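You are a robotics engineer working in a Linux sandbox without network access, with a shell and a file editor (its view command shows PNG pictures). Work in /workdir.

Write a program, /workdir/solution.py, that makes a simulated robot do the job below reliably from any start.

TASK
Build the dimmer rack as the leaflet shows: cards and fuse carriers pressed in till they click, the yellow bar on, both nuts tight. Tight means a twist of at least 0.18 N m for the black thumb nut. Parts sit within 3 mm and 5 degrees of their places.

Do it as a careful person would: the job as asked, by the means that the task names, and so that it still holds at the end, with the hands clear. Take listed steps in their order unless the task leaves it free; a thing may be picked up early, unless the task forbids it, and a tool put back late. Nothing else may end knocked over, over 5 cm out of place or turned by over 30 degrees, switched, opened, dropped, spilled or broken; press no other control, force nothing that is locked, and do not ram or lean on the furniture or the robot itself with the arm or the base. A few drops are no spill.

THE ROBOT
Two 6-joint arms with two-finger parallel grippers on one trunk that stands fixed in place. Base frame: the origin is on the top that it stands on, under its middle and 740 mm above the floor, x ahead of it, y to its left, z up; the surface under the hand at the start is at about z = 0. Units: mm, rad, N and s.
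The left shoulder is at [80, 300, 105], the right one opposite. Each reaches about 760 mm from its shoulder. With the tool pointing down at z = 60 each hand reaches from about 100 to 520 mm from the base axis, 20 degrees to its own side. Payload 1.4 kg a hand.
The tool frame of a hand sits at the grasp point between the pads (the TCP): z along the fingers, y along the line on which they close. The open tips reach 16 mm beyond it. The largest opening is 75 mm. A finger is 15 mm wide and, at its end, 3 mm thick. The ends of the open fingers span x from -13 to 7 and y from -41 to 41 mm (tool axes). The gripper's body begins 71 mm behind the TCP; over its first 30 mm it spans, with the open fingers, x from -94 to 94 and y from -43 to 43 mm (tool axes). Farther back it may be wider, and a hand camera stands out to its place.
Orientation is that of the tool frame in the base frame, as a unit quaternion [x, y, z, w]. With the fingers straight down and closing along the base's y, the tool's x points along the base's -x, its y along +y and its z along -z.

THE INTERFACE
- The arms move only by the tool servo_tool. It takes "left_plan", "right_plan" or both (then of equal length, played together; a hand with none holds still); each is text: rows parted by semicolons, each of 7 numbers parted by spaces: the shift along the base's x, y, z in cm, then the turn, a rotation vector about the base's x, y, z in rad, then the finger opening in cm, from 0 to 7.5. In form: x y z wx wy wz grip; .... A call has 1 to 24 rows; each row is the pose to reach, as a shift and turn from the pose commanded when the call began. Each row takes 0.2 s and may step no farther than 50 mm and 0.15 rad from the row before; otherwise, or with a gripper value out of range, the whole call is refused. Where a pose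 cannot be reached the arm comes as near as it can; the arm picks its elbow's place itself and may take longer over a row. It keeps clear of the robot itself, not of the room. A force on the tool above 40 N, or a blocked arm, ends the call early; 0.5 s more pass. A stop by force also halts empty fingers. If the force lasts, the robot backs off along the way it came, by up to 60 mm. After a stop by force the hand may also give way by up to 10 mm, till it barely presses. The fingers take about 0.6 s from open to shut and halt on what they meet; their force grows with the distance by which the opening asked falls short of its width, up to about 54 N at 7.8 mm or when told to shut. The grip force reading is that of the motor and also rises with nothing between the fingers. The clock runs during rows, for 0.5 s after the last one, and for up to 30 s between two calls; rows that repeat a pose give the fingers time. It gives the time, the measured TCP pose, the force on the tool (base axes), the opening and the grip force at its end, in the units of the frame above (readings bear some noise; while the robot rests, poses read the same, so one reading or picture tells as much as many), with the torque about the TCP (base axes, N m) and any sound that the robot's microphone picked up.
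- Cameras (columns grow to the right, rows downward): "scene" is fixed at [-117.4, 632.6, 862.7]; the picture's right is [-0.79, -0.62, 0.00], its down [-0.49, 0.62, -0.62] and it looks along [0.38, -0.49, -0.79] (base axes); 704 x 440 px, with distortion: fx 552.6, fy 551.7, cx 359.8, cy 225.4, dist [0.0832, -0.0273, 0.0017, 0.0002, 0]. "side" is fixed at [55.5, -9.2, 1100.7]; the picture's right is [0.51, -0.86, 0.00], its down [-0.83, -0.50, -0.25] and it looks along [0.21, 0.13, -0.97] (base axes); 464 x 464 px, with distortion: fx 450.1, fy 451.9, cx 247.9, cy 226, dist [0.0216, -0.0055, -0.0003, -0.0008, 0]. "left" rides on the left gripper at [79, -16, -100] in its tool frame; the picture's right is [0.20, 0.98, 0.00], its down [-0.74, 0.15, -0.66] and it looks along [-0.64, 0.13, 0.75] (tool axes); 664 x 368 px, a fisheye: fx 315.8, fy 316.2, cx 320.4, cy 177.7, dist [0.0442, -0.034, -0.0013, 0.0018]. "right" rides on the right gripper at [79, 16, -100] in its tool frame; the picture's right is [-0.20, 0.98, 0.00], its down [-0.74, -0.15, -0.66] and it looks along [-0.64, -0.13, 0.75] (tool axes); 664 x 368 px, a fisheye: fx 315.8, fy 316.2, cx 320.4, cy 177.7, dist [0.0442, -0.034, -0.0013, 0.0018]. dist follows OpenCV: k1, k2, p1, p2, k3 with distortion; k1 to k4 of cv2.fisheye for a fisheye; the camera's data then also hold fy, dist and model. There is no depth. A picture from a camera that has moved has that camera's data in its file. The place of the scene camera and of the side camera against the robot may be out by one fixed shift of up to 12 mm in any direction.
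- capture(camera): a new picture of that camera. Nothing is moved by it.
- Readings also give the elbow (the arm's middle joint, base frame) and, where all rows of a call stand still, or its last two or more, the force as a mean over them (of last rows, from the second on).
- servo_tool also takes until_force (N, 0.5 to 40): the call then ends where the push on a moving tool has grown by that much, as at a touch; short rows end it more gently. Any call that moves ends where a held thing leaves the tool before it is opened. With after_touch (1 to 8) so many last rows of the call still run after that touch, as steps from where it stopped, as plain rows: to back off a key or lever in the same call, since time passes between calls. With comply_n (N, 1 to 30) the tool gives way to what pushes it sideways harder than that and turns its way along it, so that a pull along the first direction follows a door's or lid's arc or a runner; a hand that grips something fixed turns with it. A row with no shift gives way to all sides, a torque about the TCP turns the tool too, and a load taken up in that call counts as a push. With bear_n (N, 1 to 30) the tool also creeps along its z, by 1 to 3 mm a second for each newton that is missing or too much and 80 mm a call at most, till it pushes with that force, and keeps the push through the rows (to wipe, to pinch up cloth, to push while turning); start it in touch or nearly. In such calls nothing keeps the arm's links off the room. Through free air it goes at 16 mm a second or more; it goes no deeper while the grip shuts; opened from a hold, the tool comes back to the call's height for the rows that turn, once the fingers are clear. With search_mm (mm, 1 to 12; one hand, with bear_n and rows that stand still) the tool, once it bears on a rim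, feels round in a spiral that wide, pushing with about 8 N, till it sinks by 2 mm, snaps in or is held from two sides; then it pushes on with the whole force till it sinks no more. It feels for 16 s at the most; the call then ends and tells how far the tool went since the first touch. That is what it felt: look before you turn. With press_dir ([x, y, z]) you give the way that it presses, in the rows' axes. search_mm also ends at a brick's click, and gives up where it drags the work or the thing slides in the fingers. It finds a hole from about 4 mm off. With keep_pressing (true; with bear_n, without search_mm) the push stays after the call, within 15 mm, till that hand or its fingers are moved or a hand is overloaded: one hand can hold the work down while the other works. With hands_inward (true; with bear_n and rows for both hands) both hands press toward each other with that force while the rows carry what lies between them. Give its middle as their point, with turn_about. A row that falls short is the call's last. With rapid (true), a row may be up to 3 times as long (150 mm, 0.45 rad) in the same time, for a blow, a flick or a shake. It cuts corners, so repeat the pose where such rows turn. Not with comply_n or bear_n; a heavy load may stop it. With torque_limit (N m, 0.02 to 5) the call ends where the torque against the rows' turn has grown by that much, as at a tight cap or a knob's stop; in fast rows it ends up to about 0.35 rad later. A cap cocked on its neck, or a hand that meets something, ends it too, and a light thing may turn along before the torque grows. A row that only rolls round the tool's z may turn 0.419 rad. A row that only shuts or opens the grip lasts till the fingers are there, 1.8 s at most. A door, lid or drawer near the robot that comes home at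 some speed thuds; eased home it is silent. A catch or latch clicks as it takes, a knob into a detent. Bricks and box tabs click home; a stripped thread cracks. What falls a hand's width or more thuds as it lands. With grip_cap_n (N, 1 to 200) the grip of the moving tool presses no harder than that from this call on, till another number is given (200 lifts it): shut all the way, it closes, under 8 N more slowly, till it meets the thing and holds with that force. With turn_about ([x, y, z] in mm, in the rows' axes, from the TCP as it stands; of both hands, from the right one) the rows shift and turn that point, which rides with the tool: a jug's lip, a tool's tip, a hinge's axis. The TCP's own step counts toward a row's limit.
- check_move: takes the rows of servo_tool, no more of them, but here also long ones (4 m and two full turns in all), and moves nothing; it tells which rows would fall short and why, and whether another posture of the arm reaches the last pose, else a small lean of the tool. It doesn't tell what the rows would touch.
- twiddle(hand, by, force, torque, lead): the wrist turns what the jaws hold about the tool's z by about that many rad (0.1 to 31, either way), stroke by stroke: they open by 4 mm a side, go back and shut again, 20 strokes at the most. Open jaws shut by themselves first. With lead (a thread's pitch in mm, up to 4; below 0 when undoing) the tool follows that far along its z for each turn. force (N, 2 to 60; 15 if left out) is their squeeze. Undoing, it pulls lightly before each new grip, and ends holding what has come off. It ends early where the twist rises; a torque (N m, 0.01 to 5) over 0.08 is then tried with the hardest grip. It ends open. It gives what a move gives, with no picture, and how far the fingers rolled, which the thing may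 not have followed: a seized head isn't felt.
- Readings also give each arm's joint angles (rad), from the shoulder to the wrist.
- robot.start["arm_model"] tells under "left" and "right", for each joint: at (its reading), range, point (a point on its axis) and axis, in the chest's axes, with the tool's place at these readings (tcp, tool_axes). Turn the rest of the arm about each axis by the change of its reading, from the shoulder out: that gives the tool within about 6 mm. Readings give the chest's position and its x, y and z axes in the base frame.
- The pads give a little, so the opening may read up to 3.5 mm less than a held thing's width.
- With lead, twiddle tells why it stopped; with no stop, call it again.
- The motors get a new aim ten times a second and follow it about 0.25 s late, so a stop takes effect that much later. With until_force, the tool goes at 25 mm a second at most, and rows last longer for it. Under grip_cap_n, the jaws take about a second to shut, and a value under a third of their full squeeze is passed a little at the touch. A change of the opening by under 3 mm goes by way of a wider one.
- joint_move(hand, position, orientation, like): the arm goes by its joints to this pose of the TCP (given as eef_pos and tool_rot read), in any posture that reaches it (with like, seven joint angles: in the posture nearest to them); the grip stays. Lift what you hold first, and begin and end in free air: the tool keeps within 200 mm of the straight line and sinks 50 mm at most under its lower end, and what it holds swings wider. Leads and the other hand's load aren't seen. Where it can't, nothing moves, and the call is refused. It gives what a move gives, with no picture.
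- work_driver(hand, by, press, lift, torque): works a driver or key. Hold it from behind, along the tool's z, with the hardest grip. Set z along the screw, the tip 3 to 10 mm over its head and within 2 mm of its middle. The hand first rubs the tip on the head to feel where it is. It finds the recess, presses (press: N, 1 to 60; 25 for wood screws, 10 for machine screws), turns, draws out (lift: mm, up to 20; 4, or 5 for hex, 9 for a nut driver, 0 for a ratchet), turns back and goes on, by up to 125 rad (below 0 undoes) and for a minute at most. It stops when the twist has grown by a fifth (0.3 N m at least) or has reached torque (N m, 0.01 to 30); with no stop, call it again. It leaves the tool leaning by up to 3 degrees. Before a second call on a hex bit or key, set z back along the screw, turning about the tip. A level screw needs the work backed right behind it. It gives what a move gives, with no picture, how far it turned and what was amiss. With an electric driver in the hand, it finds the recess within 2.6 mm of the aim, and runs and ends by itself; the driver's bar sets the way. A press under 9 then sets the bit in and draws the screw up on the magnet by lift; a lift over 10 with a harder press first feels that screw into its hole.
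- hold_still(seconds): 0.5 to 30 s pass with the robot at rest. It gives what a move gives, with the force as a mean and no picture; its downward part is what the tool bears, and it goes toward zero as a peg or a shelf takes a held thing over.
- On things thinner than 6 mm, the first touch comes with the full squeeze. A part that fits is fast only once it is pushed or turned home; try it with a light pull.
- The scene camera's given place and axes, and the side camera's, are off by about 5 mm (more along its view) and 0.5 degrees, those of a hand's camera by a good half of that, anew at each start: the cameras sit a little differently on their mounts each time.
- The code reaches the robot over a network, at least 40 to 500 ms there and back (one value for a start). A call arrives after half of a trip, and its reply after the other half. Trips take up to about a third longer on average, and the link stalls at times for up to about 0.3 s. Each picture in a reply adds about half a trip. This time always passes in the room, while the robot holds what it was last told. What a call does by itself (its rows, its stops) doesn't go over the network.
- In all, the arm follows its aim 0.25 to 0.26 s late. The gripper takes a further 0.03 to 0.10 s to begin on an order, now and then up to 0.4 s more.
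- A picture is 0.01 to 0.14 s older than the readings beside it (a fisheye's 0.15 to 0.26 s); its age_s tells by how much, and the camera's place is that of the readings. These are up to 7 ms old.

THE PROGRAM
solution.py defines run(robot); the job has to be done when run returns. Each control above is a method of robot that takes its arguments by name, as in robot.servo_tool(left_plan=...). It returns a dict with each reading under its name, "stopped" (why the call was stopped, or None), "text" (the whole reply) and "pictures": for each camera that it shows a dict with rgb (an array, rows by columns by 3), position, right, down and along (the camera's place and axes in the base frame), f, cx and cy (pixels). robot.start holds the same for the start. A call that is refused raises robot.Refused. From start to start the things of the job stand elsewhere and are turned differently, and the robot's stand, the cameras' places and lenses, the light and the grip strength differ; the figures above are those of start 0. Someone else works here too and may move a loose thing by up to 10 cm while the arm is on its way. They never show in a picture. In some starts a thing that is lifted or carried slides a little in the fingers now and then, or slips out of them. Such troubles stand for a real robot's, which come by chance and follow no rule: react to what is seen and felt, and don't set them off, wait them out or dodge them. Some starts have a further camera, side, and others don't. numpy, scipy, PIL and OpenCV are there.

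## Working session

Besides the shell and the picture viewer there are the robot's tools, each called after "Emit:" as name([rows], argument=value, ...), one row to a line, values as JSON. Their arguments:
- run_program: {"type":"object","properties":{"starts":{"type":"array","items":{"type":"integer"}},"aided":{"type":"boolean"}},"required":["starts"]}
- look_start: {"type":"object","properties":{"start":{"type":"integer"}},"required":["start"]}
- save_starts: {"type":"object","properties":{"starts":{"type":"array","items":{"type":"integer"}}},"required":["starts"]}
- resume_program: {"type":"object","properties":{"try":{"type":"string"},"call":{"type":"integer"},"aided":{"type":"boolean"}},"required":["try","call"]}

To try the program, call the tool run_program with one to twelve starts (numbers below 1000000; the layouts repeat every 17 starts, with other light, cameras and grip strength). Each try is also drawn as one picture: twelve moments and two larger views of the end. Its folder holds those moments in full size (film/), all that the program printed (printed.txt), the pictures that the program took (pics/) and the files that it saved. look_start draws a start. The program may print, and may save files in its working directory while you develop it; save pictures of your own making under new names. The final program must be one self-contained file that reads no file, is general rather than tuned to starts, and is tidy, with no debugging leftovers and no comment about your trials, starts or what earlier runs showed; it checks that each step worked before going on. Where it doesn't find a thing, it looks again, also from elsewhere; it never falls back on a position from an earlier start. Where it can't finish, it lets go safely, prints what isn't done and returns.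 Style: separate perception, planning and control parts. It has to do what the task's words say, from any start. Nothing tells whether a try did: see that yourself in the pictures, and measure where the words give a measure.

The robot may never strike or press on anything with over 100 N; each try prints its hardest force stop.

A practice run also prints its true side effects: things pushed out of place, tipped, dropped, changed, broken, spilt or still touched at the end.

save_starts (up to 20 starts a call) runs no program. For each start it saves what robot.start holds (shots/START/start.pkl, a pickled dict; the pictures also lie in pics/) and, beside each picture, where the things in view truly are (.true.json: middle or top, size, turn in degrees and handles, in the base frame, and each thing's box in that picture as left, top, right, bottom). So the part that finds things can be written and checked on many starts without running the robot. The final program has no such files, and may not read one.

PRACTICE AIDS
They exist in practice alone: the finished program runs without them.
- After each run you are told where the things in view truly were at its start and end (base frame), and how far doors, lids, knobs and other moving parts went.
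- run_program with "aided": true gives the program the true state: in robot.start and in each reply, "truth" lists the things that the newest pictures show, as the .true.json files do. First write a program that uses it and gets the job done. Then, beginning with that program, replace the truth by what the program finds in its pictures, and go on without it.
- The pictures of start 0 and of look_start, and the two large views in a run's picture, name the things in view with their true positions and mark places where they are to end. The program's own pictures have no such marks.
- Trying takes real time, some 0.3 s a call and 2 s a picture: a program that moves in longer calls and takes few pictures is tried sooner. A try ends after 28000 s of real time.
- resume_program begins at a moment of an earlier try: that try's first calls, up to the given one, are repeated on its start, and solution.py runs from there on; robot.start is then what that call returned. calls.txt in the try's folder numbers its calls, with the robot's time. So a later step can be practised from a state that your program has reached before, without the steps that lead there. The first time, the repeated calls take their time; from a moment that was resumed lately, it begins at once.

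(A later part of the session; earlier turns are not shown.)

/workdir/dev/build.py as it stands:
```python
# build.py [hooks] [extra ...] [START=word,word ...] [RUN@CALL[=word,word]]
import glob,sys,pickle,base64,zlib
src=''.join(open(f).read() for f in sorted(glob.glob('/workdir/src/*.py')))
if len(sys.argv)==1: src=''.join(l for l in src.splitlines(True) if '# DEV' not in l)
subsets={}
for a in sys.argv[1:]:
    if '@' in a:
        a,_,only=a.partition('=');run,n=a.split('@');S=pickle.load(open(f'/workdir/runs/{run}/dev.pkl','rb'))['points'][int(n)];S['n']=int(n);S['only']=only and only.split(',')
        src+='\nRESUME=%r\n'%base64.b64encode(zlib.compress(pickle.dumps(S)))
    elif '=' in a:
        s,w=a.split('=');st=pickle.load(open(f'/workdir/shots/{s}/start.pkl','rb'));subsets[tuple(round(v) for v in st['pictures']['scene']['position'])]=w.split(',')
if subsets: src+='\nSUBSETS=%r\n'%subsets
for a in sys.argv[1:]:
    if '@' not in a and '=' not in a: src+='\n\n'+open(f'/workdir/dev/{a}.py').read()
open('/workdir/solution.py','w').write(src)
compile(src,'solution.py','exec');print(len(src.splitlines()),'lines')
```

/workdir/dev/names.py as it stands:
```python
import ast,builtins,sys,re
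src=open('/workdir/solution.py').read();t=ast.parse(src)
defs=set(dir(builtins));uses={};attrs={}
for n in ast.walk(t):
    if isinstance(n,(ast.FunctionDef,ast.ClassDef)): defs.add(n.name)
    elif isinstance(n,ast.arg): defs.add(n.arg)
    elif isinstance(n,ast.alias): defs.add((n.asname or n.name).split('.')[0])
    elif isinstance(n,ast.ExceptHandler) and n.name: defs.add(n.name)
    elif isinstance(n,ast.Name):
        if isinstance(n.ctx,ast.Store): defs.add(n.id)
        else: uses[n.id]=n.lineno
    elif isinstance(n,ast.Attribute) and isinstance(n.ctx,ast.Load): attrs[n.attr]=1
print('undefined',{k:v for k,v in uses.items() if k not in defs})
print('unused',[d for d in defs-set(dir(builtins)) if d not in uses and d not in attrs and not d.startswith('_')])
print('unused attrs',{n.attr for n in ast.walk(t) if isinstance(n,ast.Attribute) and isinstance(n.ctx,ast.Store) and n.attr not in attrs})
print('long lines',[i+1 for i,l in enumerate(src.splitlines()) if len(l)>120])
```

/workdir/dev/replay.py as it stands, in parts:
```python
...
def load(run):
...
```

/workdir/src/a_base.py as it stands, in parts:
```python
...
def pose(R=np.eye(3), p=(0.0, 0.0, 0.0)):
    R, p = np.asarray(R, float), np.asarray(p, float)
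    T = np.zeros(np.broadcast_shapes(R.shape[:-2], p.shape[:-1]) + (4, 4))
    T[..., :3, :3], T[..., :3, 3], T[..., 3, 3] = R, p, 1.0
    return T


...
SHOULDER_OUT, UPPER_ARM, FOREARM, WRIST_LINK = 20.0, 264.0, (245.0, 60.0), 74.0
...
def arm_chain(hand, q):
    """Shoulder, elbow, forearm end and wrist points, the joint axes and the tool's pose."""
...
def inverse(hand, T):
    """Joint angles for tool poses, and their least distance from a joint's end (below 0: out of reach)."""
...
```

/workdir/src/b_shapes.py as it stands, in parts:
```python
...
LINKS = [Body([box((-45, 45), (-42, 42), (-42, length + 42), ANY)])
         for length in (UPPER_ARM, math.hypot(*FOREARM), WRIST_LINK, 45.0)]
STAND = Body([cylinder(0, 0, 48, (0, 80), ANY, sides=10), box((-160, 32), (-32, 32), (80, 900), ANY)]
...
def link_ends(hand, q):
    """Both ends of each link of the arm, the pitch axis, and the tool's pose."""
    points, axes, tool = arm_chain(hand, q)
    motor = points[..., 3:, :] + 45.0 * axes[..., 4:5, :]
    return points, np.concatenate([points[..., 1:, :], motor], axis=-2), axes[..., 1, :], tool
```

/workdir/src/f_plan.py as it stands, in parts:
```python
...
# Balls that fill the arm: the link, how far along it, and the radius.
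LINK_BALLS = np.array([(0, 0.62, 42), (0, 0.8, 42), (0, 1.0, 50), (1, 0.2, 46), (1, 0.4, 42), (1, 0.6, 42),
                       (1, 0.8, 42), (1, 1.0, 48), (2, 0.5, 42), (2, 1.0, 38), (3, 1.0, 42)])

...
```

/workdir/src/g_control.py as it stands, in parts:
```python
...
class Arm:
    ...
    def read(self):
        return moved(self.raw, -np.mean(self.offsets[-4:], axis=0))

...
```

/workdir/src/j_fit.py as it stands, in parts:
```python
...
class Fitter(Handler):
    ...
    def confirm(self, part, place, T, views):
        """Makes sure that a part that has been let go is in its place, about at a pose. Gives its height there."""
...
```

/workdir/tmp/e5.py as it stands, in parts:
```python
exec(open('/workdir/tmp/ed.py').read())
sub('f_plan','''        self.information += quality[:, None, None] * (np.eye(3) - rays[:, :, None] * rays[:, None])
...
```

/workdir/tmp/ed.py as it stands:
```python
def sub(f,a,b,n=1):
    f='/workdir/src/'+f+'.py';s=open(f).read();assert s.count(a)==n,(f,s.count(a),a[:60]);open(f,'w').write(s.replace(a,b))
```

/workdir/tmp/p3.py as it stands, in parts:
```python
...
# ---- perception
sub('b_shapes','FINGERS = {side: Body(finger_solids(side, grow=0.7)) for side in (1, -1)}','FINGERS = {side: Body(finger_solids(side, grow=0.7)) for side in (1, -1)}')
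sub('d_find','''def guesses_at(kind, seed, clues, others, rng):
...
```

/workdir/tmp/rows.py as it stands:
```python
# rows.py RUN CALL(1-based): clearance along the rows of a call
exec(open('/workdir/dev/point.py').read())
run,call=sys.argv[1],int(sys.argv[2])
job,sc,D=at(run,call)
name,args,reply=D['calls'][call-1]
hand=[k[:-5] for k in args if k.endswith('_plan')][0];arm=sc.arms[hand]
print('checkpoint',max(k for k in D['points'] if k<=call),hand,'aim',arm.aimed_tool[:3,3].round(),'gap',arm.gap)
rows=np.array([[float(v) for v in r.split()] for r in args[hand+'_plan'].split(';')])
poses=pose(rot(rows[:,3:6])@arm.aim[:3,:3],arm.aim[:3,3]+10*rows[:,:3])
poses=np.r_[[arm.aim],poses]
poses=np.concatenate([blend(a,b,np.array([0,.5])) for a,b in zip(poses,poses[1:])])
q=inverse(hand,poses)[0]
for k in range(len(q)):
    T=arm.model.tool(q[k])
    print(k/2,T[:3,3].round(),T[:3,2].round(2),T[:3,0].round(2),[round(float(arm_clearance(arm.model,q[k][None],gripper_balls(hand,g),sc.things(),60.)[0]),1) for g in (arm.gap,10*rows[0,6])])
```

```bash
cd /workdir; cat > tmp/e3.py <<'E'
exec(open('/workdir/tmp/ed.py').read())
sub('b_shapes','''         for length in (UPPER_ARM, math.hypot(*FOREARM), WRIST_LINK, 45.0)]''','''         for length in (UPPER_ARM, FOREARM[0], WRIST_LINK, 45.0)]''')
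sub('b_shapes','''    """Both ends of each link of the arm, the pitch axis, and the tool's pose."""
    points, axes, tool = arm_chain(hand, q)
    motor = points[..., 3:, :] + 45.0 * axes[..., 4:5, :]
    return points, np.concatenate([points[..., 1:, :], motor], axis=-2), axes[..., 1, :], tool''',
'''    """Both ends of each link, the pitch axis, and the tool's pose. The forearm begins at a knuckle above the elbow."""
    points, axes, tool = arm_chain(hand, q)
    shoulder, elbow, fore, wrist = np.moveaxis(points, -2, 0)
    (length, rise), chord, axis = FOREARM, fore - elbow, axes[..., 1, :]
    knuckle = elbow + rise * (rise * chord + length * np.cross(chord, axis)) / (length ** 2 + rise ** 2)
    return (np.stack([shoulder, knuckle, fore, wrist], axis=-2),
            np.stack([elbow, fore, wrist, wrist + 45.0 * axes[..., 4, :]], axis=-2), axis, tool)''')
sub('f_plan','''LINK_BALLS = np.array([(0, 0.62, 42), (0, 0.8, 42), (0, 1.0, 50), (1, 0.2, 46), (1, 0.4, 42), (1, 0.6, 42),
                       (1, 0.8, 42), (1, 1.0, 48), (2, 0.5, 42), (2, 1.0, 38), (3, 1.0, 42)])''',
'''LINK_BALLS = np.array([(0, 0.62, 42), (0, 0.8, 42), (0, 1.0, 50), (1, 0.04, 52), (1, 0.22, 48), (1, 0.4, 42),
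                       (1, 0.6, 42), (1, 0.8, 42), (1, 1.0, 48), (2, 0.5, 42), (2, 1.0, 38), (3, 1.0, 42)])''')
E
python3 tmp/e3.py; python3 tmp/rows.py 029_start5107 158 | sed -n '30,42p'; python3 - <<'E'
exec(open('/workdir/src/a_base.py').read());exec(open('/workdir/src/b_shapes.py').read())
s,e,a,t=link_ends('left',np.zeros((1,6)));print(s,e)
E
grep -l "leant\|blocked" runs/02*/dev.txt | while read f; do echo $f $(grep -c "leant\|blocked" $f); done; grep -h "leant\|blocked" runs/02[5-9]*/dev.txt | cut -c1-40,80-260 | head -30
```

```text
14.0 [ -72. -317.  525.] [ 0.99  0.11 -0.  ] [ 0.1  -0.9  -0.42] [38.8, 38.8]
14.5 [ -80. -336.  533.] [1.   0.09 0.02] [ 0.09 -0.89 -0.45] [30.4, 30.4]
15.0 [ -89. -355.  540.] [1.   0.06 0.05] [ 0.08 -0.87 -0.49] [23.4, 23.4]
15.5 [ -99. -373.  546.] [1.   0.04 0.07] [ 0.07 -0.85 -0.52] [15.7, 15.7]
16.0 [-109. -391.  553.] [0.99 0.02 0.1 ] [ 0.07 -0.83 -0.55] [9.8, 9.8]
16.5 [-120. -409.  557.] [ 0.99 -0.01  0.12] [ 0.07 -0.81 -0.59] [2.7, 2.7]
17.0 [-132. -427.  562.] [ 0.99 -0.03  0.15] [ 0.07 -0.79 -0.62] [-1.9, -1.9]
17.5 [-139. -437.  564.] [ 0.99 -0.05  0.16] [ 0.07 -0.77 -0.63] [-5.5, -5.5]
18.0 [-146. -446.  566.] [ 0.98 -0.06  0.17] [ 0.07 -0.76 -0.65] [-7.6, -7.6]
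18.5 [-134. -435.  563.] [ 0.99 -0.06  0.15] [ 0.05 -0.77 -0.63] [1.2, 1.2]
19.0 [-123. -424.  560.] [ 0.99 -0.05  0.13] [ 0.04 -0.79 -0.61] [6.2, 6.2]
19.5 [-106. -412.  554.] [ 1.   -0.05  0.09] [ 0.01 -0.8  -0.59] [9.7, 9.7]
20.0 [ -89. -400.  547.] [ 1.   -0.04  0.05] [-0.01 -0.82 -0.57] [17.6, 17.6]
[[[ 80. 300. 105.]
  [ 80. 300. 429.]
  [325. 300. 429.]
  [399. 300. 429.]]] [[[ 80. 300. 369.]
  [325. 300. 429.]
  [399. 300. 429.]
  [399. 300. 474.]]]
runs/020_start0/dev.txt 15
runs/020_start1/dev.txt 6
runs/020_start11/dev.txt 1
runs/020_start3/dev.txt 1
runs/020_start5/dev.txt 1
runs/020_start7/dev.txt 1
runs/022_start48/dev.txt 1
runs/029_start5107/dev.txt 1
runs/029_start5114/dev.txt 11
[691 c158 v45 cpu53]     servo_tool righ0.4, -2.5] Mz -0.02 gap 74.9 0.0  {'the right forearm leant on something, up to 35 N': ''}
[10 c3 v0 cpu2]     servo_tool left {'le] Mz -0.02 gap 74.9 0.1  {'the left upper arm leant on something, up to 5 N': ''}
[48 c13 v3 cpu2]     servo_tool left {'l] Mz -0.01 gap 74.9 0.0 stopped in row 5 (left hand): the arm was blocked (upper arm on something outside); the commanded pose is now the measured one {'the left upper arm leant on 
[50 c14 v3 cpu2]     servo_tool left {'l] Mz 0.02 gap 74.9 0.1  {'the left upper arm leant on something, up to 17 N': '', 'hardest press of base, trunk or arm so far': '43 N'}
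[53 c15 v3 cpu2]     servo_tool left {'l] Mz -0.01 gap 74.9 0.0 stopped in row 6 (left hand): the arm was blocked (upper arm on something outside); the commanded pose is now the measured one {'the left upper arm leant on 
[54 c16 v3 cpu2]     servo_tool right {' 0.14] Mz 0.02 gap 74.9 0.1  {'the left upper arm leant on something, up to 11 N': '', 'hardest press of base, trunk or arm so far': '43 N'}
[55 c17 v3 cpu3]     servo_tool left {'l] Mz 0.01 gap 74.9 0.1 stopped in row 3 (left hand): the arm was blocked (upper arm on something outside); the commanded pose is now the measured one {'the left upper arm leant on s
[56 c18 v3 cpu3]     servo_tool left {'l] Mz -0.01 gap 74.9 0.0  {'the left upper arm leant on something, up to 13 N': '', 'hardest press of base, trunk or arm so far': '43 N'}
[59 c19 v3 cpu3]     servo_tool left {'l Mz 0.0 gap 74.9 0.2 stopped in row 4 (left hand): the arm was blocked (upper arm on something outside); the commanded pose is now the measured one {'the left upper arm leant on som
[60 c20 v3 cpu3]     servo_tool left {'l Mz -0.02 gap 74.9 0.2  {'the left upper arm leant on something, up to 13 N': '', 'hardest press of base, trunk or arm so far': '43 N'}
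[155 c43 v12 cpu6]     servo_tool left { 0.2] Mz 0.0 gap 74.9 0.1 stopped in row 17 (left hand): the arm was blocked (upper arm on something outside); the commanded pose is now the measured one {'the left upper arm leant 
[158 c44 v12 cpu6]     servo_tool left {0.2] Mz 0.05 gap 74.9 0.1  {'the left upper arm leant on something, up to 20 N': '', 'hardest press of base, trunk or arm so far': '43 N'}
```

```bash
cd /workdir; cat > tmp/e4.py <<'E'
exec(open('/workdir/dev/point.py').read())
D=pickle.load(open('/workdir/runs/029_start5114/dev.pkl','rb'))
for n,(name,args,reply) in enumerate(D['calls'][:52],1):
    if name=='servo_tool' and 'left_plan' in args:
        T=pose(Rotation.from_quat(reply['left_tool_rot']).as_matrix(),reply['left_eef_pos'])
        t=[x for x in reply.get('truth',[]) if 'triac' in x['name'] and x['centre'][0]<160]
        print(n,inverse('left',T)[0].round(2),bool(reply['stopped']),[k[-12:] for k in reply if 'leant' in k],[(x['centre'],x['yaw'],x['tilt']) for x in t])
E
python3 tmp/e4.py
```

```text
1 [ 0.02 -0.61 -0.3   1.3  -0.02  0.01] False [] [([107.0, 190.0, 61.0], -136.0, 3)]
3 [-0.91 -0.56  0.59  1.43  0.73  1.7 ] False ['g, up to 5 N'] [([108.0, 191.0, 61.0], -136.0, 3)]
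4 [-0.77 -0.57  0.44  1.41  0.62  1.41] False [] [([108.0, 191.0, 61.0], -136.0, 4)]
5 [-0.2  -0.12 -0.2   1.41  0.13 -1.07] False [] [([108.0, 191.0, 61.0], -136.0, 4)]
6 [-0.04  0.12 -0.24  1.44 -0.08 -1.72] False [] [([109.0, 191.0, 61.0], -136.0, 5)]
8 [-1.09  0.5  -0.84  1.41 -0.11 -1.74] False [] [([110.0, 192.0, 61.0], -151.0, 4)]
10 [-1.19  0.09 -0.17  1.44  0.64  0.99] False [] [([103.0, 189.0, 61.0], -174.0, 4)]
11 [-1.23 -0.03  0.13  1.45  0.83  1.66] False [] [([103.0, 189.0, 61.0], -175.0, 4)]
13 [-1.12 -0.08  0.1   1.44  0.75  1.49] True [', up to 44 N'] [([103.0, 189.0, 61.0], -176.0, 4)]
14 [-1.23 -0.03  0.13  1.45  0.83  1.65] False [', up to 17 N'] [([102.0, 189.0, 61.0], -177.0, 4)]
15 [-1.07 -0.1   0.08  1.44  0.71  1.42] True [', up to 42 N'] [([102.0, 189.0, 61.0], -177.0, 4)]
17 [-1.06 -0.12  0.09  1.44  0.71  1.42] True [', up to 39 N'] [([102.0, 188.0, 61.0], -178.0, 4)]
18 [-1.07 -0.1   0.08  1.44  0.71  1.42] False [', up to 13 N'] [([102.0, 188.0, 61.0], -178.0, 4)]
19 [-1.09 -0.19  0.13  1.32  0.84  1.55] True [', up to 43 N'] [([102.0, 188.0, 61.0], -178.0, 4)]
20 [-1.08 -0.1   0.09  1.43  0.72  1.42] False [', up to 13 N'] [([102.0, 188.0, 61.0], -179.0, 4)]
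21 [-0.55 -0.12  0.24  1.39  0.77  1.97] False [] [([101.0, 188.0, 61.0], -179.0, 4)]
23 [-0.5  -0.49  0.19  1.4   0.08 -0.55] False [] [([101.0, 188.0, 61.0], 180.0, 4)]
24 [-0.46 -0.56  0.24  1.35 -0.16 -1.18] False [] [([101.0, 188.0, 61.0], 179.0, 4)]
26 [-0.77  0.24 -0.14  0.78 -0.47 -1.76] False [] [([101.0, 188.0, 61.0], 179.0, 4)]
28 [-0.03 -0.61 -0.31  1.3   0.03 -0.01] False [] [([101.0, 188.0, 61.0], 178.0, 4)]
37 [-1.01 -0.56  0.56  1.1  -0.21 -1.09] False [] [([100.0, 187.0, 60.0], 176.0, 4)]
39 [-0.82 -0.24  0.26  1.3  -0.71 -1.07] False [] [([100.0, 187.0, 60.0], 176.0, 4)]
41 [-0.05 -0.54  0.41  1.44 -0.05  0.68] False [] [([100.0, 187.0, 60.0], 176.0, 4)]
43 [-0.81 -0.79  0.64  1.35  0.32  1.78] True [', up to 37 N'] [([100.0, 187.0, 60.0], 176.0, 4)]
44 [-0.62 -0.74  0.59  1.38  0.23  1.5 ] False [', up to 20 N'] [([99.0, 187.0, 60.0], 176.0, 4)]
45 [ 0.39 -0.52  0.15  1.47 -0.4  -0.49] False [] [([99.0, 187.0, 60.0], 175.0, 4)]
46 [ 1.12 -0.39  0.61  1.34 -0.86 -1.89] False [] [([99.0, 187.0, 59.0], 175.0, 4)]
48 [ 0.09 -0.69  0.44  1.09 -0.12 -0.07] False [] [([99.0, 186.0, 59.0], 175.0, 5)]
49 [-0.94 -0.42  0.49  1.36  0.55  1.83] False [] [([100.0, 186.0, 59.0], 175.0, 5)]
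50 [-0.96 -0.41  0.49  1.37  0.56  1.86] False [] [([100.0, 186.0, 59.0], 175.0, 5)]
52 [-1.07  0.32 -0.32  1.22 -0.11 -1.11] False [] [([143.0, 171.0, 13.0], 177.0, 76)]
```

View /workdir/runs/029_start5114/film/00_0s.png

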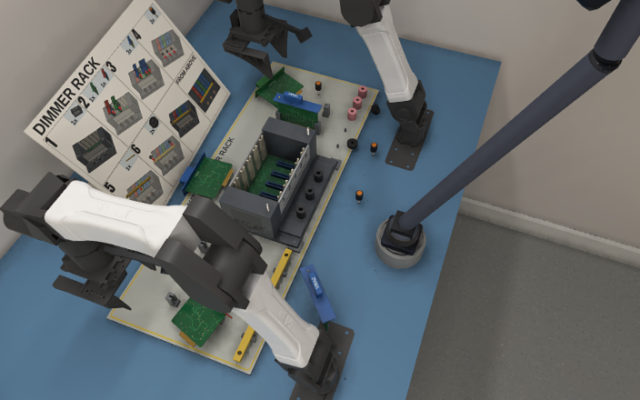

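```bash
cd /workdir; python3 dev/build.py hooks >/dev/null; ls runs | grep "^029"; for s in $(ls runs | grep "^029" | head -12); do echo $s; done | xargs -P2 -I{} sh -c 'timeout 280 python3 dev/dry.py {} > tmp/dry_{}.txt 2>&1' ; for f in tmp/dry_029*.txt; do echo $f routes $(grep -c route $f) troubles $(grep -c TROUBLE $f) confirmed $(grep -c "confirm.*True" $f) $(tail -1 $f | cut -c1-60); done
```

```text
029_start5100
029_start5101
029_start5103
029_start5104
029_start5105
029_start5107
029_start5110
029_start5111
029_start5113
029_start5114
029_start5115
029_start5116
tmp/dry_029_start5100.txt routes 28 troubles 0 confirmed 13 73.413254178
tmp/dry_029_start5101.txt routes 30 troubles 0 confirmed 13 55.89500931
tmp/dry_029_start5103.txt routes 33 troubles 0 confirmed 13 72.120761792
tmp/dry_029_start5104.txt routes 28 troubles 0 confirmed 13 60.330972496
tmp/dry_029_start5105.txt routes 29 troubles 0 confirmed 13 69.48626677
tmp/dry_029_start5107.txt routes 27 troubles 0 confirmed 13 62.891455913
tmp/dry_029_start5110.txt routes 28 troubles 0 confirmed 13 62.782140141
tmp/dry_029_start5111.txt routes 31 troubles 0 confirmed 13 60.819671507
tmp/dry_029_start5113.txt routes 31 troubles 0 confirmed 13 65.457436801
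tmp/dry_029_start5114.txt routes 30 troubles 0 confirmed 13 54.299318999
tmp/dry_029_start5115.txt routes 34 troubles 0 confirmed 13 81.07264873
tmp/dry_029_start5116.txt routes 30 troubles 0 confirmed 13 65.086995118
```

```bash
cd /workdir; cat src/i_handle.py src/k_job.py
```

```text
# =====================================================================================
# The job, part 2: handling the parts
# =====================================================================================


DRAG_FORCE = 5.0


def squared(kind, hold, grip):
    """A part's pose in the hand once the pads have centred and aligned it."""
    line = hold[:3, :3] @ unit(grip[:3, 1] * (1, 1, 0) if kind in ROUND else np.round(grip[:3, 1]))
    middle = apply(hold, apply(grip, PAD_Z * EZ))
    return shift(*middle * (1, 0, 1)) @ pose(rot(np.cross(line, EY))) @ shift(*-middle) @ hold


def gap_suits(gap, width, extra=0.0):
    return max(width - 4.5, EMPTY_GAP) < gap < width + 2.5 + extra


class Handler(Looker):
    """Picks parts up, passes them from hand to hand, lays them down and drags them."""

    def route_for(self, part, place, aside=False):
        """The best route for a part to a place, or only aside; None if there is none. If need be, a lying part is
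        taken up with little room, and a held one is let go a little above the bench."""
        scene, arm, grips = self.scene, self.scene.holder(part), GRIPS[part.kind].shunning(part.bad_grips)
        obstacles, routes, picks = scene.things([part]), [], None
        if arm:
            grips = grips.plus(inv(arm.hold), *arm.held_by)
            starts = {hand: np.full(len(grips.T), np.inf) for hand in HANDS}
            starts[arm.hand][-1] = 0.0
        for leeway, drop in ((None, 0), (None, 3), (None, 10)) if arm else ((ROOMY, 0), (CRAMPED, 0)):
            if leeway:
                picks = Picks(scene.models, part, obstacles, leeway)
                starts = {hand: picks.costs[hand] + (leeway is CRAMPED) for hand in HANDS}
            route = plan_route(scene.models, grips, starts, place, obstacles, self.rng, aside, drop)
            if route:
                route.part, route.place, route.picks = part, place, picks
                routes.append(route)
                if route.cost < DEAD_END:
                    break
        return min(routes, key=lambda route: route.cost, default=None)

    def recheck(self, arm, part):
        """Makes sure with a hand's camera that a part and its neighbours are about where they are thought to be."""
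        scene = self.scene
        before, planned, view = scene.pose_of(part), scene.middle_of(part), scene.look(arm.hand)
        mm, rad, limit = (3.0, 0.04, 10.0) if scene.holder(part) else (1.0, 0.02, 6.0)
        if (not scene.locate(part, [view], mm, rad) or np.linalg.norm(scene.middle_of(part) - planned) > limit
                or gap_between(before, scene.pose_of(part))[1] > 0.3):
            raise Trouble("the %s isn't where it was" % part.kind, planned)
        for other in [] if scene.holder(part) else scene.strays(view, planned):
            if other is not part and not scene.locate(other, [view], 3.0, 0.1):
                raise Trouble("the %s isn't where it was" % other.kind, scene.middle_of(other))

    def approach(self, arm, part, G, opening, back):
        """Brings the open fingers round a part that lies about or that the other hand holds.
        Tells whether they have got there."""
        try:
            self.travel_to(arm, self.scene.pose_of(part) @ G @ backed(back), opening)
        except Trouble:
            part.bad_grips.append(G)
            raise
        self.recheck(arm, part)
        tool = self.scene.pose_of(part) @ G
        arm.line(tool @ backed(REACH + 6), 80.0, until_force=12)
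        arm.settle(tool @ backed(REACH + 6), 1.5)
        if arm.line(tool, 25.0, until_force=12):
            return False
        arm.settle(tool, 1.0)
        return gap_between(arm.tool, tool)[0] < 5

    def take(self, arm, part, tool, grips, grip, leeway=ROOMY):
        scene, width, giver = self.scene, grips.width[grip], self.scene.holder(part)
        G = inv(scene.pose_of(part)) @ tool
        arrived = self.approach(arm, part, G, width + leeway.play, leeway.back)
        hold = squared(part.kind, inv(arm.tool) @ scene.pose_of(part), G)
        if arrived:
            arm.grip(0.0)
        log('      gripped', part.kind, 'width', width, 'gap', arm.gap, 'off', six(inv(scene.pose_of(part) @ G) @ arm.tool) * [1, 1, 1, 57, 57, 57])  # DEV
        if not arrived or not gap_suits(arm.gap, width, 15 * gap_between(inv(hold), G)[1]):
            part.bad_grips.append(G)
            arm.grip(max(width + leeway.play, arm.gap + 8 * arrived))
            arm.line(arm.tool @ backed(leeway.back), 60.0)
            raise Trouble("the fingers didn't get the %s" % part.kind, scene.middle_of(part))
        if giver:
            giver.load = None
        arm.load, arm.hold, arm.held_by = part, hold, (width, grips.fits[grip])
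        part.stuck, part.clicked, part.misses = False, False, 0
        if giver:
            self.draw_back(giver, ROOMY)
        else:
            arm.line(moved(arm.aimed_tool, leeway.rise * EZ), 50.0)
        self.check_hold(arm)

    def pick(self, route):
        route.part.misses += 1
        self.take(self.arms[route.hand], route.part, route.picks.tool_for(route.hand, route.grip),
                  route.grips, route.grip, route.picks.leeway)

    def check_hold(self, arm, views=None, slide=1.5, twist=0.05):
        """Measures how the part sits between the pads."""
        part = arm.load
        if not gap_suits(arm.gap, arm.held_by[0]):
            arm.held_by = (round(arm.gap), False)
        part.information = hold_information(arm.hold, slide, twist)
        if not (self.scene.locate(part, views or [self.scene.look(arm.hand)], 0.2, 0.003)
                or self.scene.locate(part, self.look_round([part], 2), slide, twist)):
            raise Trouble("the %s doesn't sit in the hand as it did" % part.kind, self.scene.middle_of(part))

    def draw_back(self, arm, leeway):
        arm.grip(arm.held_by[0] + leeway.play)
        arm.line(arm.aimed_tool @ backed(leeway.back), 60.0)

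    def let_go(self, arm, leeway):
        part = arm.load
        part.T, arm.load = self.scene.pose_of(part), None
        self.draw_back(arm, leeway)

    def carry(self, arm, tool, look=lambda: None):
        """Takes a held part to where it is with the tool at a pose, and makes sure that it hasn't slid far."""
        hold = arm.hold
        self.travel_to(arm, tool)
        self.check_hold(arm, look(), 3.0, 0.1)
        distance, angle = gap_between(inv(hold), inv(arm.hold))
        if distance > 5 or angle > 0.12:
            raise Trouble("the %s has slid in the fingers" % arm.load.kind)

    def pass_over(self, route):
        giver, taker = self.arms[route.hand], self.arms[other_hand(route.hand)]
        G = route.grips.T[route.grip] @ inv(route.tool) @ route.take_tool
        self.carry(giver, route.tool)
        self.take(taker, route.part, self.scene.pose_of(route.part) @ G, route.grips, route.take)

    def lay(self, route):
        arm, part = self.arms[route.hand], route.part
        T = route.tool @ arm.hold
        (self.travel_to if part.unsure else self.carry)(arm, moved(route.tool, LIFT * EZ))
        arm.line(moved(T, 6 * EZ) @ inv(arm.hold), 60.0, until_force=8)
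        arm.settle(moved(T, 6 * EZ) @ inv(arm.hold), 1.5)
        arm.line(moved(T, -0.5 * EZ) @ inv(arm.hold), 15.0, until_force=8)
        self.let_go(arm, ROOMY)
        part.set_aside = True
        if not self.scene.locate(part, [self.scene.look(arm.hand)], 2.0, 0.05):
            raise Trouble("the %s hasn't stayed where it was laid" % part.kind, self.scene.middle_of(part))

    def touch(self, arm, part, tool):
        """Sets the shut fingertips on a part."""
        before = self.scene.middle_of(part)
        self.travel_to(arm, moved(tool, TOUCH_RISE * EZ), 0.0)
        self.recheck(arm, part)
        tool = moved(tool, self.scene.middle_of(part) - before)
        arm.line(moved(tool, 5 * EZ), 40.0, until_force=10)
        arm.settle(moved(tool, 5 * EZ))
        arm.line(moved(tool, -2 * EZ), 15.0)

    def drag(self, part, hand, tool, slide):
        """Slides a part along the bench under the fingertips."""
        arm = self.arms[hand]
        part.drags += 1
        self.touch(arm, part, tool)
        arm.push(DRAG_FORCE)
        start = arm.tool[:3, 3]
        arm.line(moved(arm.aimed_tool, slide), 20.0)
        log('      dragged', arm.tool[:3, 3] - start, slide, 'F', arm.force, true_near(arm))  # DEV
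        arm.push(0.0)
        part.T = moved(part.T, (arm.tool[:3, 3] - start) * (1, 1, 0))
        arm.line(moved(arm.aimed_tool, TOUCH_RISE * EZ), 40.0)
        self.review(self.scene.middle_of(part))


# =====================================================================================
# The job, part 4: what comes next
# =====================================================================================


class Job(Fitter):
    def unfinished(self, places):
        return [place for place in places if not any(part.place is place and part.fast for part in self.scene.parts)]

    def held(self):
        return [arm.load for arm in self.arms.values() if arm.load]

    def blockers(self, place):
        """The lying parts that another one would meet on its way into a place."""
        way = apply(moved(place.T, np.outer(np.linspace(0, place.leeway.rise, 4), EZ)), OUTLINES[place.kind])
        return [part for part in self.scene.lying() if part.body.distance(apply(inv(part.T), way), 5.0).min() < 1]

    def route_aside(self, part):
        return self.route_for(part, next(place for place in self.unfinished(PLACES) if place.kind == part.kind), True)

    def best_route(self, parts, places):
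        """The cheapest route of any of the parts to the first of the free places that has a good one."""
        routes = []
        for place in places:
            if not self.blockers(place):
                routes += filter(None, [self.route_for(part, place) for part in parts if part.kind == place.kind])
            if any(route.cost < DEAD_END for route in routes):
                break
        return min(routes, key=lambda route: route.cost, default=None)

    def follow(self, route):
        """Does the first step of a route."""
        if not route:
            raise Trouble("there is no way on for a part")
        log('  route', route.part.kind, self.scene.middle_of(route.part), 'held' if route.picks is None else 'pick' + ' cramped' * (route.picks.leeway.play < 16), route.hand, route.action, route.place.name, 'cost %.1f' % route.cost, describe(route.grips, route.grip), route.action == 'pass' and describe(route.grips, route.take), route.tool[:3, 3])  # DEV
        (self.pick if route.picks else {"pass": self.pass_over, "lay": self.lay, "fit": self.fit}[route.action])(route)

    def make_room(self, wanted, places):
        """Takes up a part that is in the way, or drags one that can't be taken up. Tells whether there was any."""
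        scene = self.scene
        hindrances = sum([scene.lying_on(part) for part in wanted] + [self.blockers(place) for place in places], [])
        spots = np.array([scene.middle_of(part) for part in wanted] + [place.T[:3, 3] for place in places])
        away = {part: part.body.distance(apply(inv(part.T), spots), 80.0).min() for part in scene.lying()}
        neighbours = [part for part in sorted(away, key=away.get)
                      if away[part] < 80 and not part.set_aside and not part.doubted]
        for part in dict.fromkeys(hindrances + wanted + neighbours):
            if not scene.lying_on(part):
                route = self.route_aside(part)
                if route and (part in hindrances or part not in wanted):
                    self.follow(route)
                    return True
                drag = not route and part.drags < 3 and plan_drag(scene.models, part, scene.things([part]))
                if drag:
                    log('  drag', part.kind, scene.middle_of(part), drag[0], drag[1][:3, 2], drag[2])  # DEV
                    self.drag(part, *drag)
                    return True
        return False

    def fetch(self, places):
        """Takes up a part for one of these places, or does what has to be done before that."""
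        scene, kinds = self.scene, [place.kind for place in places]
        wanted = [part for part in scene.lying() if part.kind in kinds and not part.doubted]
        route = self.best_route([part for part in wanted if not scene.lying_on(part)], places)
        missing = [kind for kind in kinds if scene.missing()[kind]]
        if route and route.cost < DEAD_END:
            self.follow(route)
        elif missing:
            self.search(missing[0])
        elif not self.make_room(wanted, places):
            route = self.best_route(wanted, places)
            if not route:
                for part in wanted:
                    part.misses += 1
                raise Trouble("no %s can be taken up" % kinds[0], self.scene.middle_of(wanted[0]))
            self.follow(route)

    def advance(self, places):
        """Does the next thing that brings a part nearer to one of these places."""
        held = self.held()
        for part in [] if held else self.scene.lying():
            part.place = next((place for place in places
                               if place.kind == part.kind and place.holds(part.T) and not part.stuck), None)
        started = [part for part in self.scene.parts if part.place in places]
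        if held:
            self.follow(not held[0].unsure and self.best_route(held, places) or self.route_aside(held[0]))
        elif started:
            (self.screw if started[0].kind == "nut" else self.press_home)(started[0])
        else:
            self.fetch(places)

    def attempt(self, action, *arguments):
        """Does something. If that goes wrong, or its sums don't work out, it looks at what has happened.
        Tells whether it has worked."""
        try:
            action(*arguments)
            return True
        except (Trouble, ValueError, IndexError) as trouble:
            log('TROUBLE', trouble, '' if isinstance(trouble, Trouble) else traceback.format_exc())  # DEV
            self.scene.unseen = []
            if getattr(trouble, "near", None) is not None and action != self.review:
                self.attempt(self.review, trouble.near)
            return False

    def finish(self, step):
        """Works at the places of one step till they are done, or till too much has gone wrong. Tells which."""
        turns, troubles = 10 + 24 * len(step), 10 + 5 * len(step)
        while self.unfinished(step) and turns and troubles:
            checkpoint(self, self.unfinished(step)[0])  # DEV
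            turns, troubles = turns - 1, troubles - (not self.attempt(self.advance, self.unfinished(step)))
        return not self.unfinished(step)

    def wind_up(self):
        """Lays aside whatever is still held, draws the arms back and tells how far the job has got."""
        for _ in range(6):
            if self.held():
                self.attempt(lambda: self.follow(self.route_aside(self.held()[0])))
        for arm in self.arms.values():
            any(self.attempt(self.park, arm) for _ in range(3))
        undone = [place.name for place in self.unfinished(PLACES)]
        print("Not done: " + ", ".join(undone) if undone else "The rack is built.")

    def build(self):
        if any(self.attempt(self.survey) for _ in range(2)):
            for kind in KIT:
                if self.scene.missing()[kind]:
                    self.attempt(self.search, kind)
            for step in STEPS:
                if not self.finish(step):
                    break
        self.wind_up()


def run(robot):
    Job(robot).build()
```

```bash
cd /workdir; cp -r src dev/old/src_030; python3 dev/build.py; python3 dev/names.py; cp solution.py dev/old/solution_030.py; grep -n "log(\|checkpoint\|DEV\|open(\|truth" solution.py | head; awk 'length>120' solution.py | wc -l
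```

```text
2664 lines
undefined {}
unused []
unused attrs set()
long lines []
468:    logs = np.log(np.asarray(rgb, np.float32) / np.float32(white) + np.float32(0.05))
655:        self.fits = np.log(fits + np.float32(0.15) * fits[..., ANY:]).astype(np.float16)
820:    plain = samples[(abs(np.log(samples[:, 2] / samples[:, 0])) < 0.3)
821:                    & (abs(np.log(samples[:, 1] ** 2 / samples[:, 0] / samples[:, 2])) < 0.3)]
0
```

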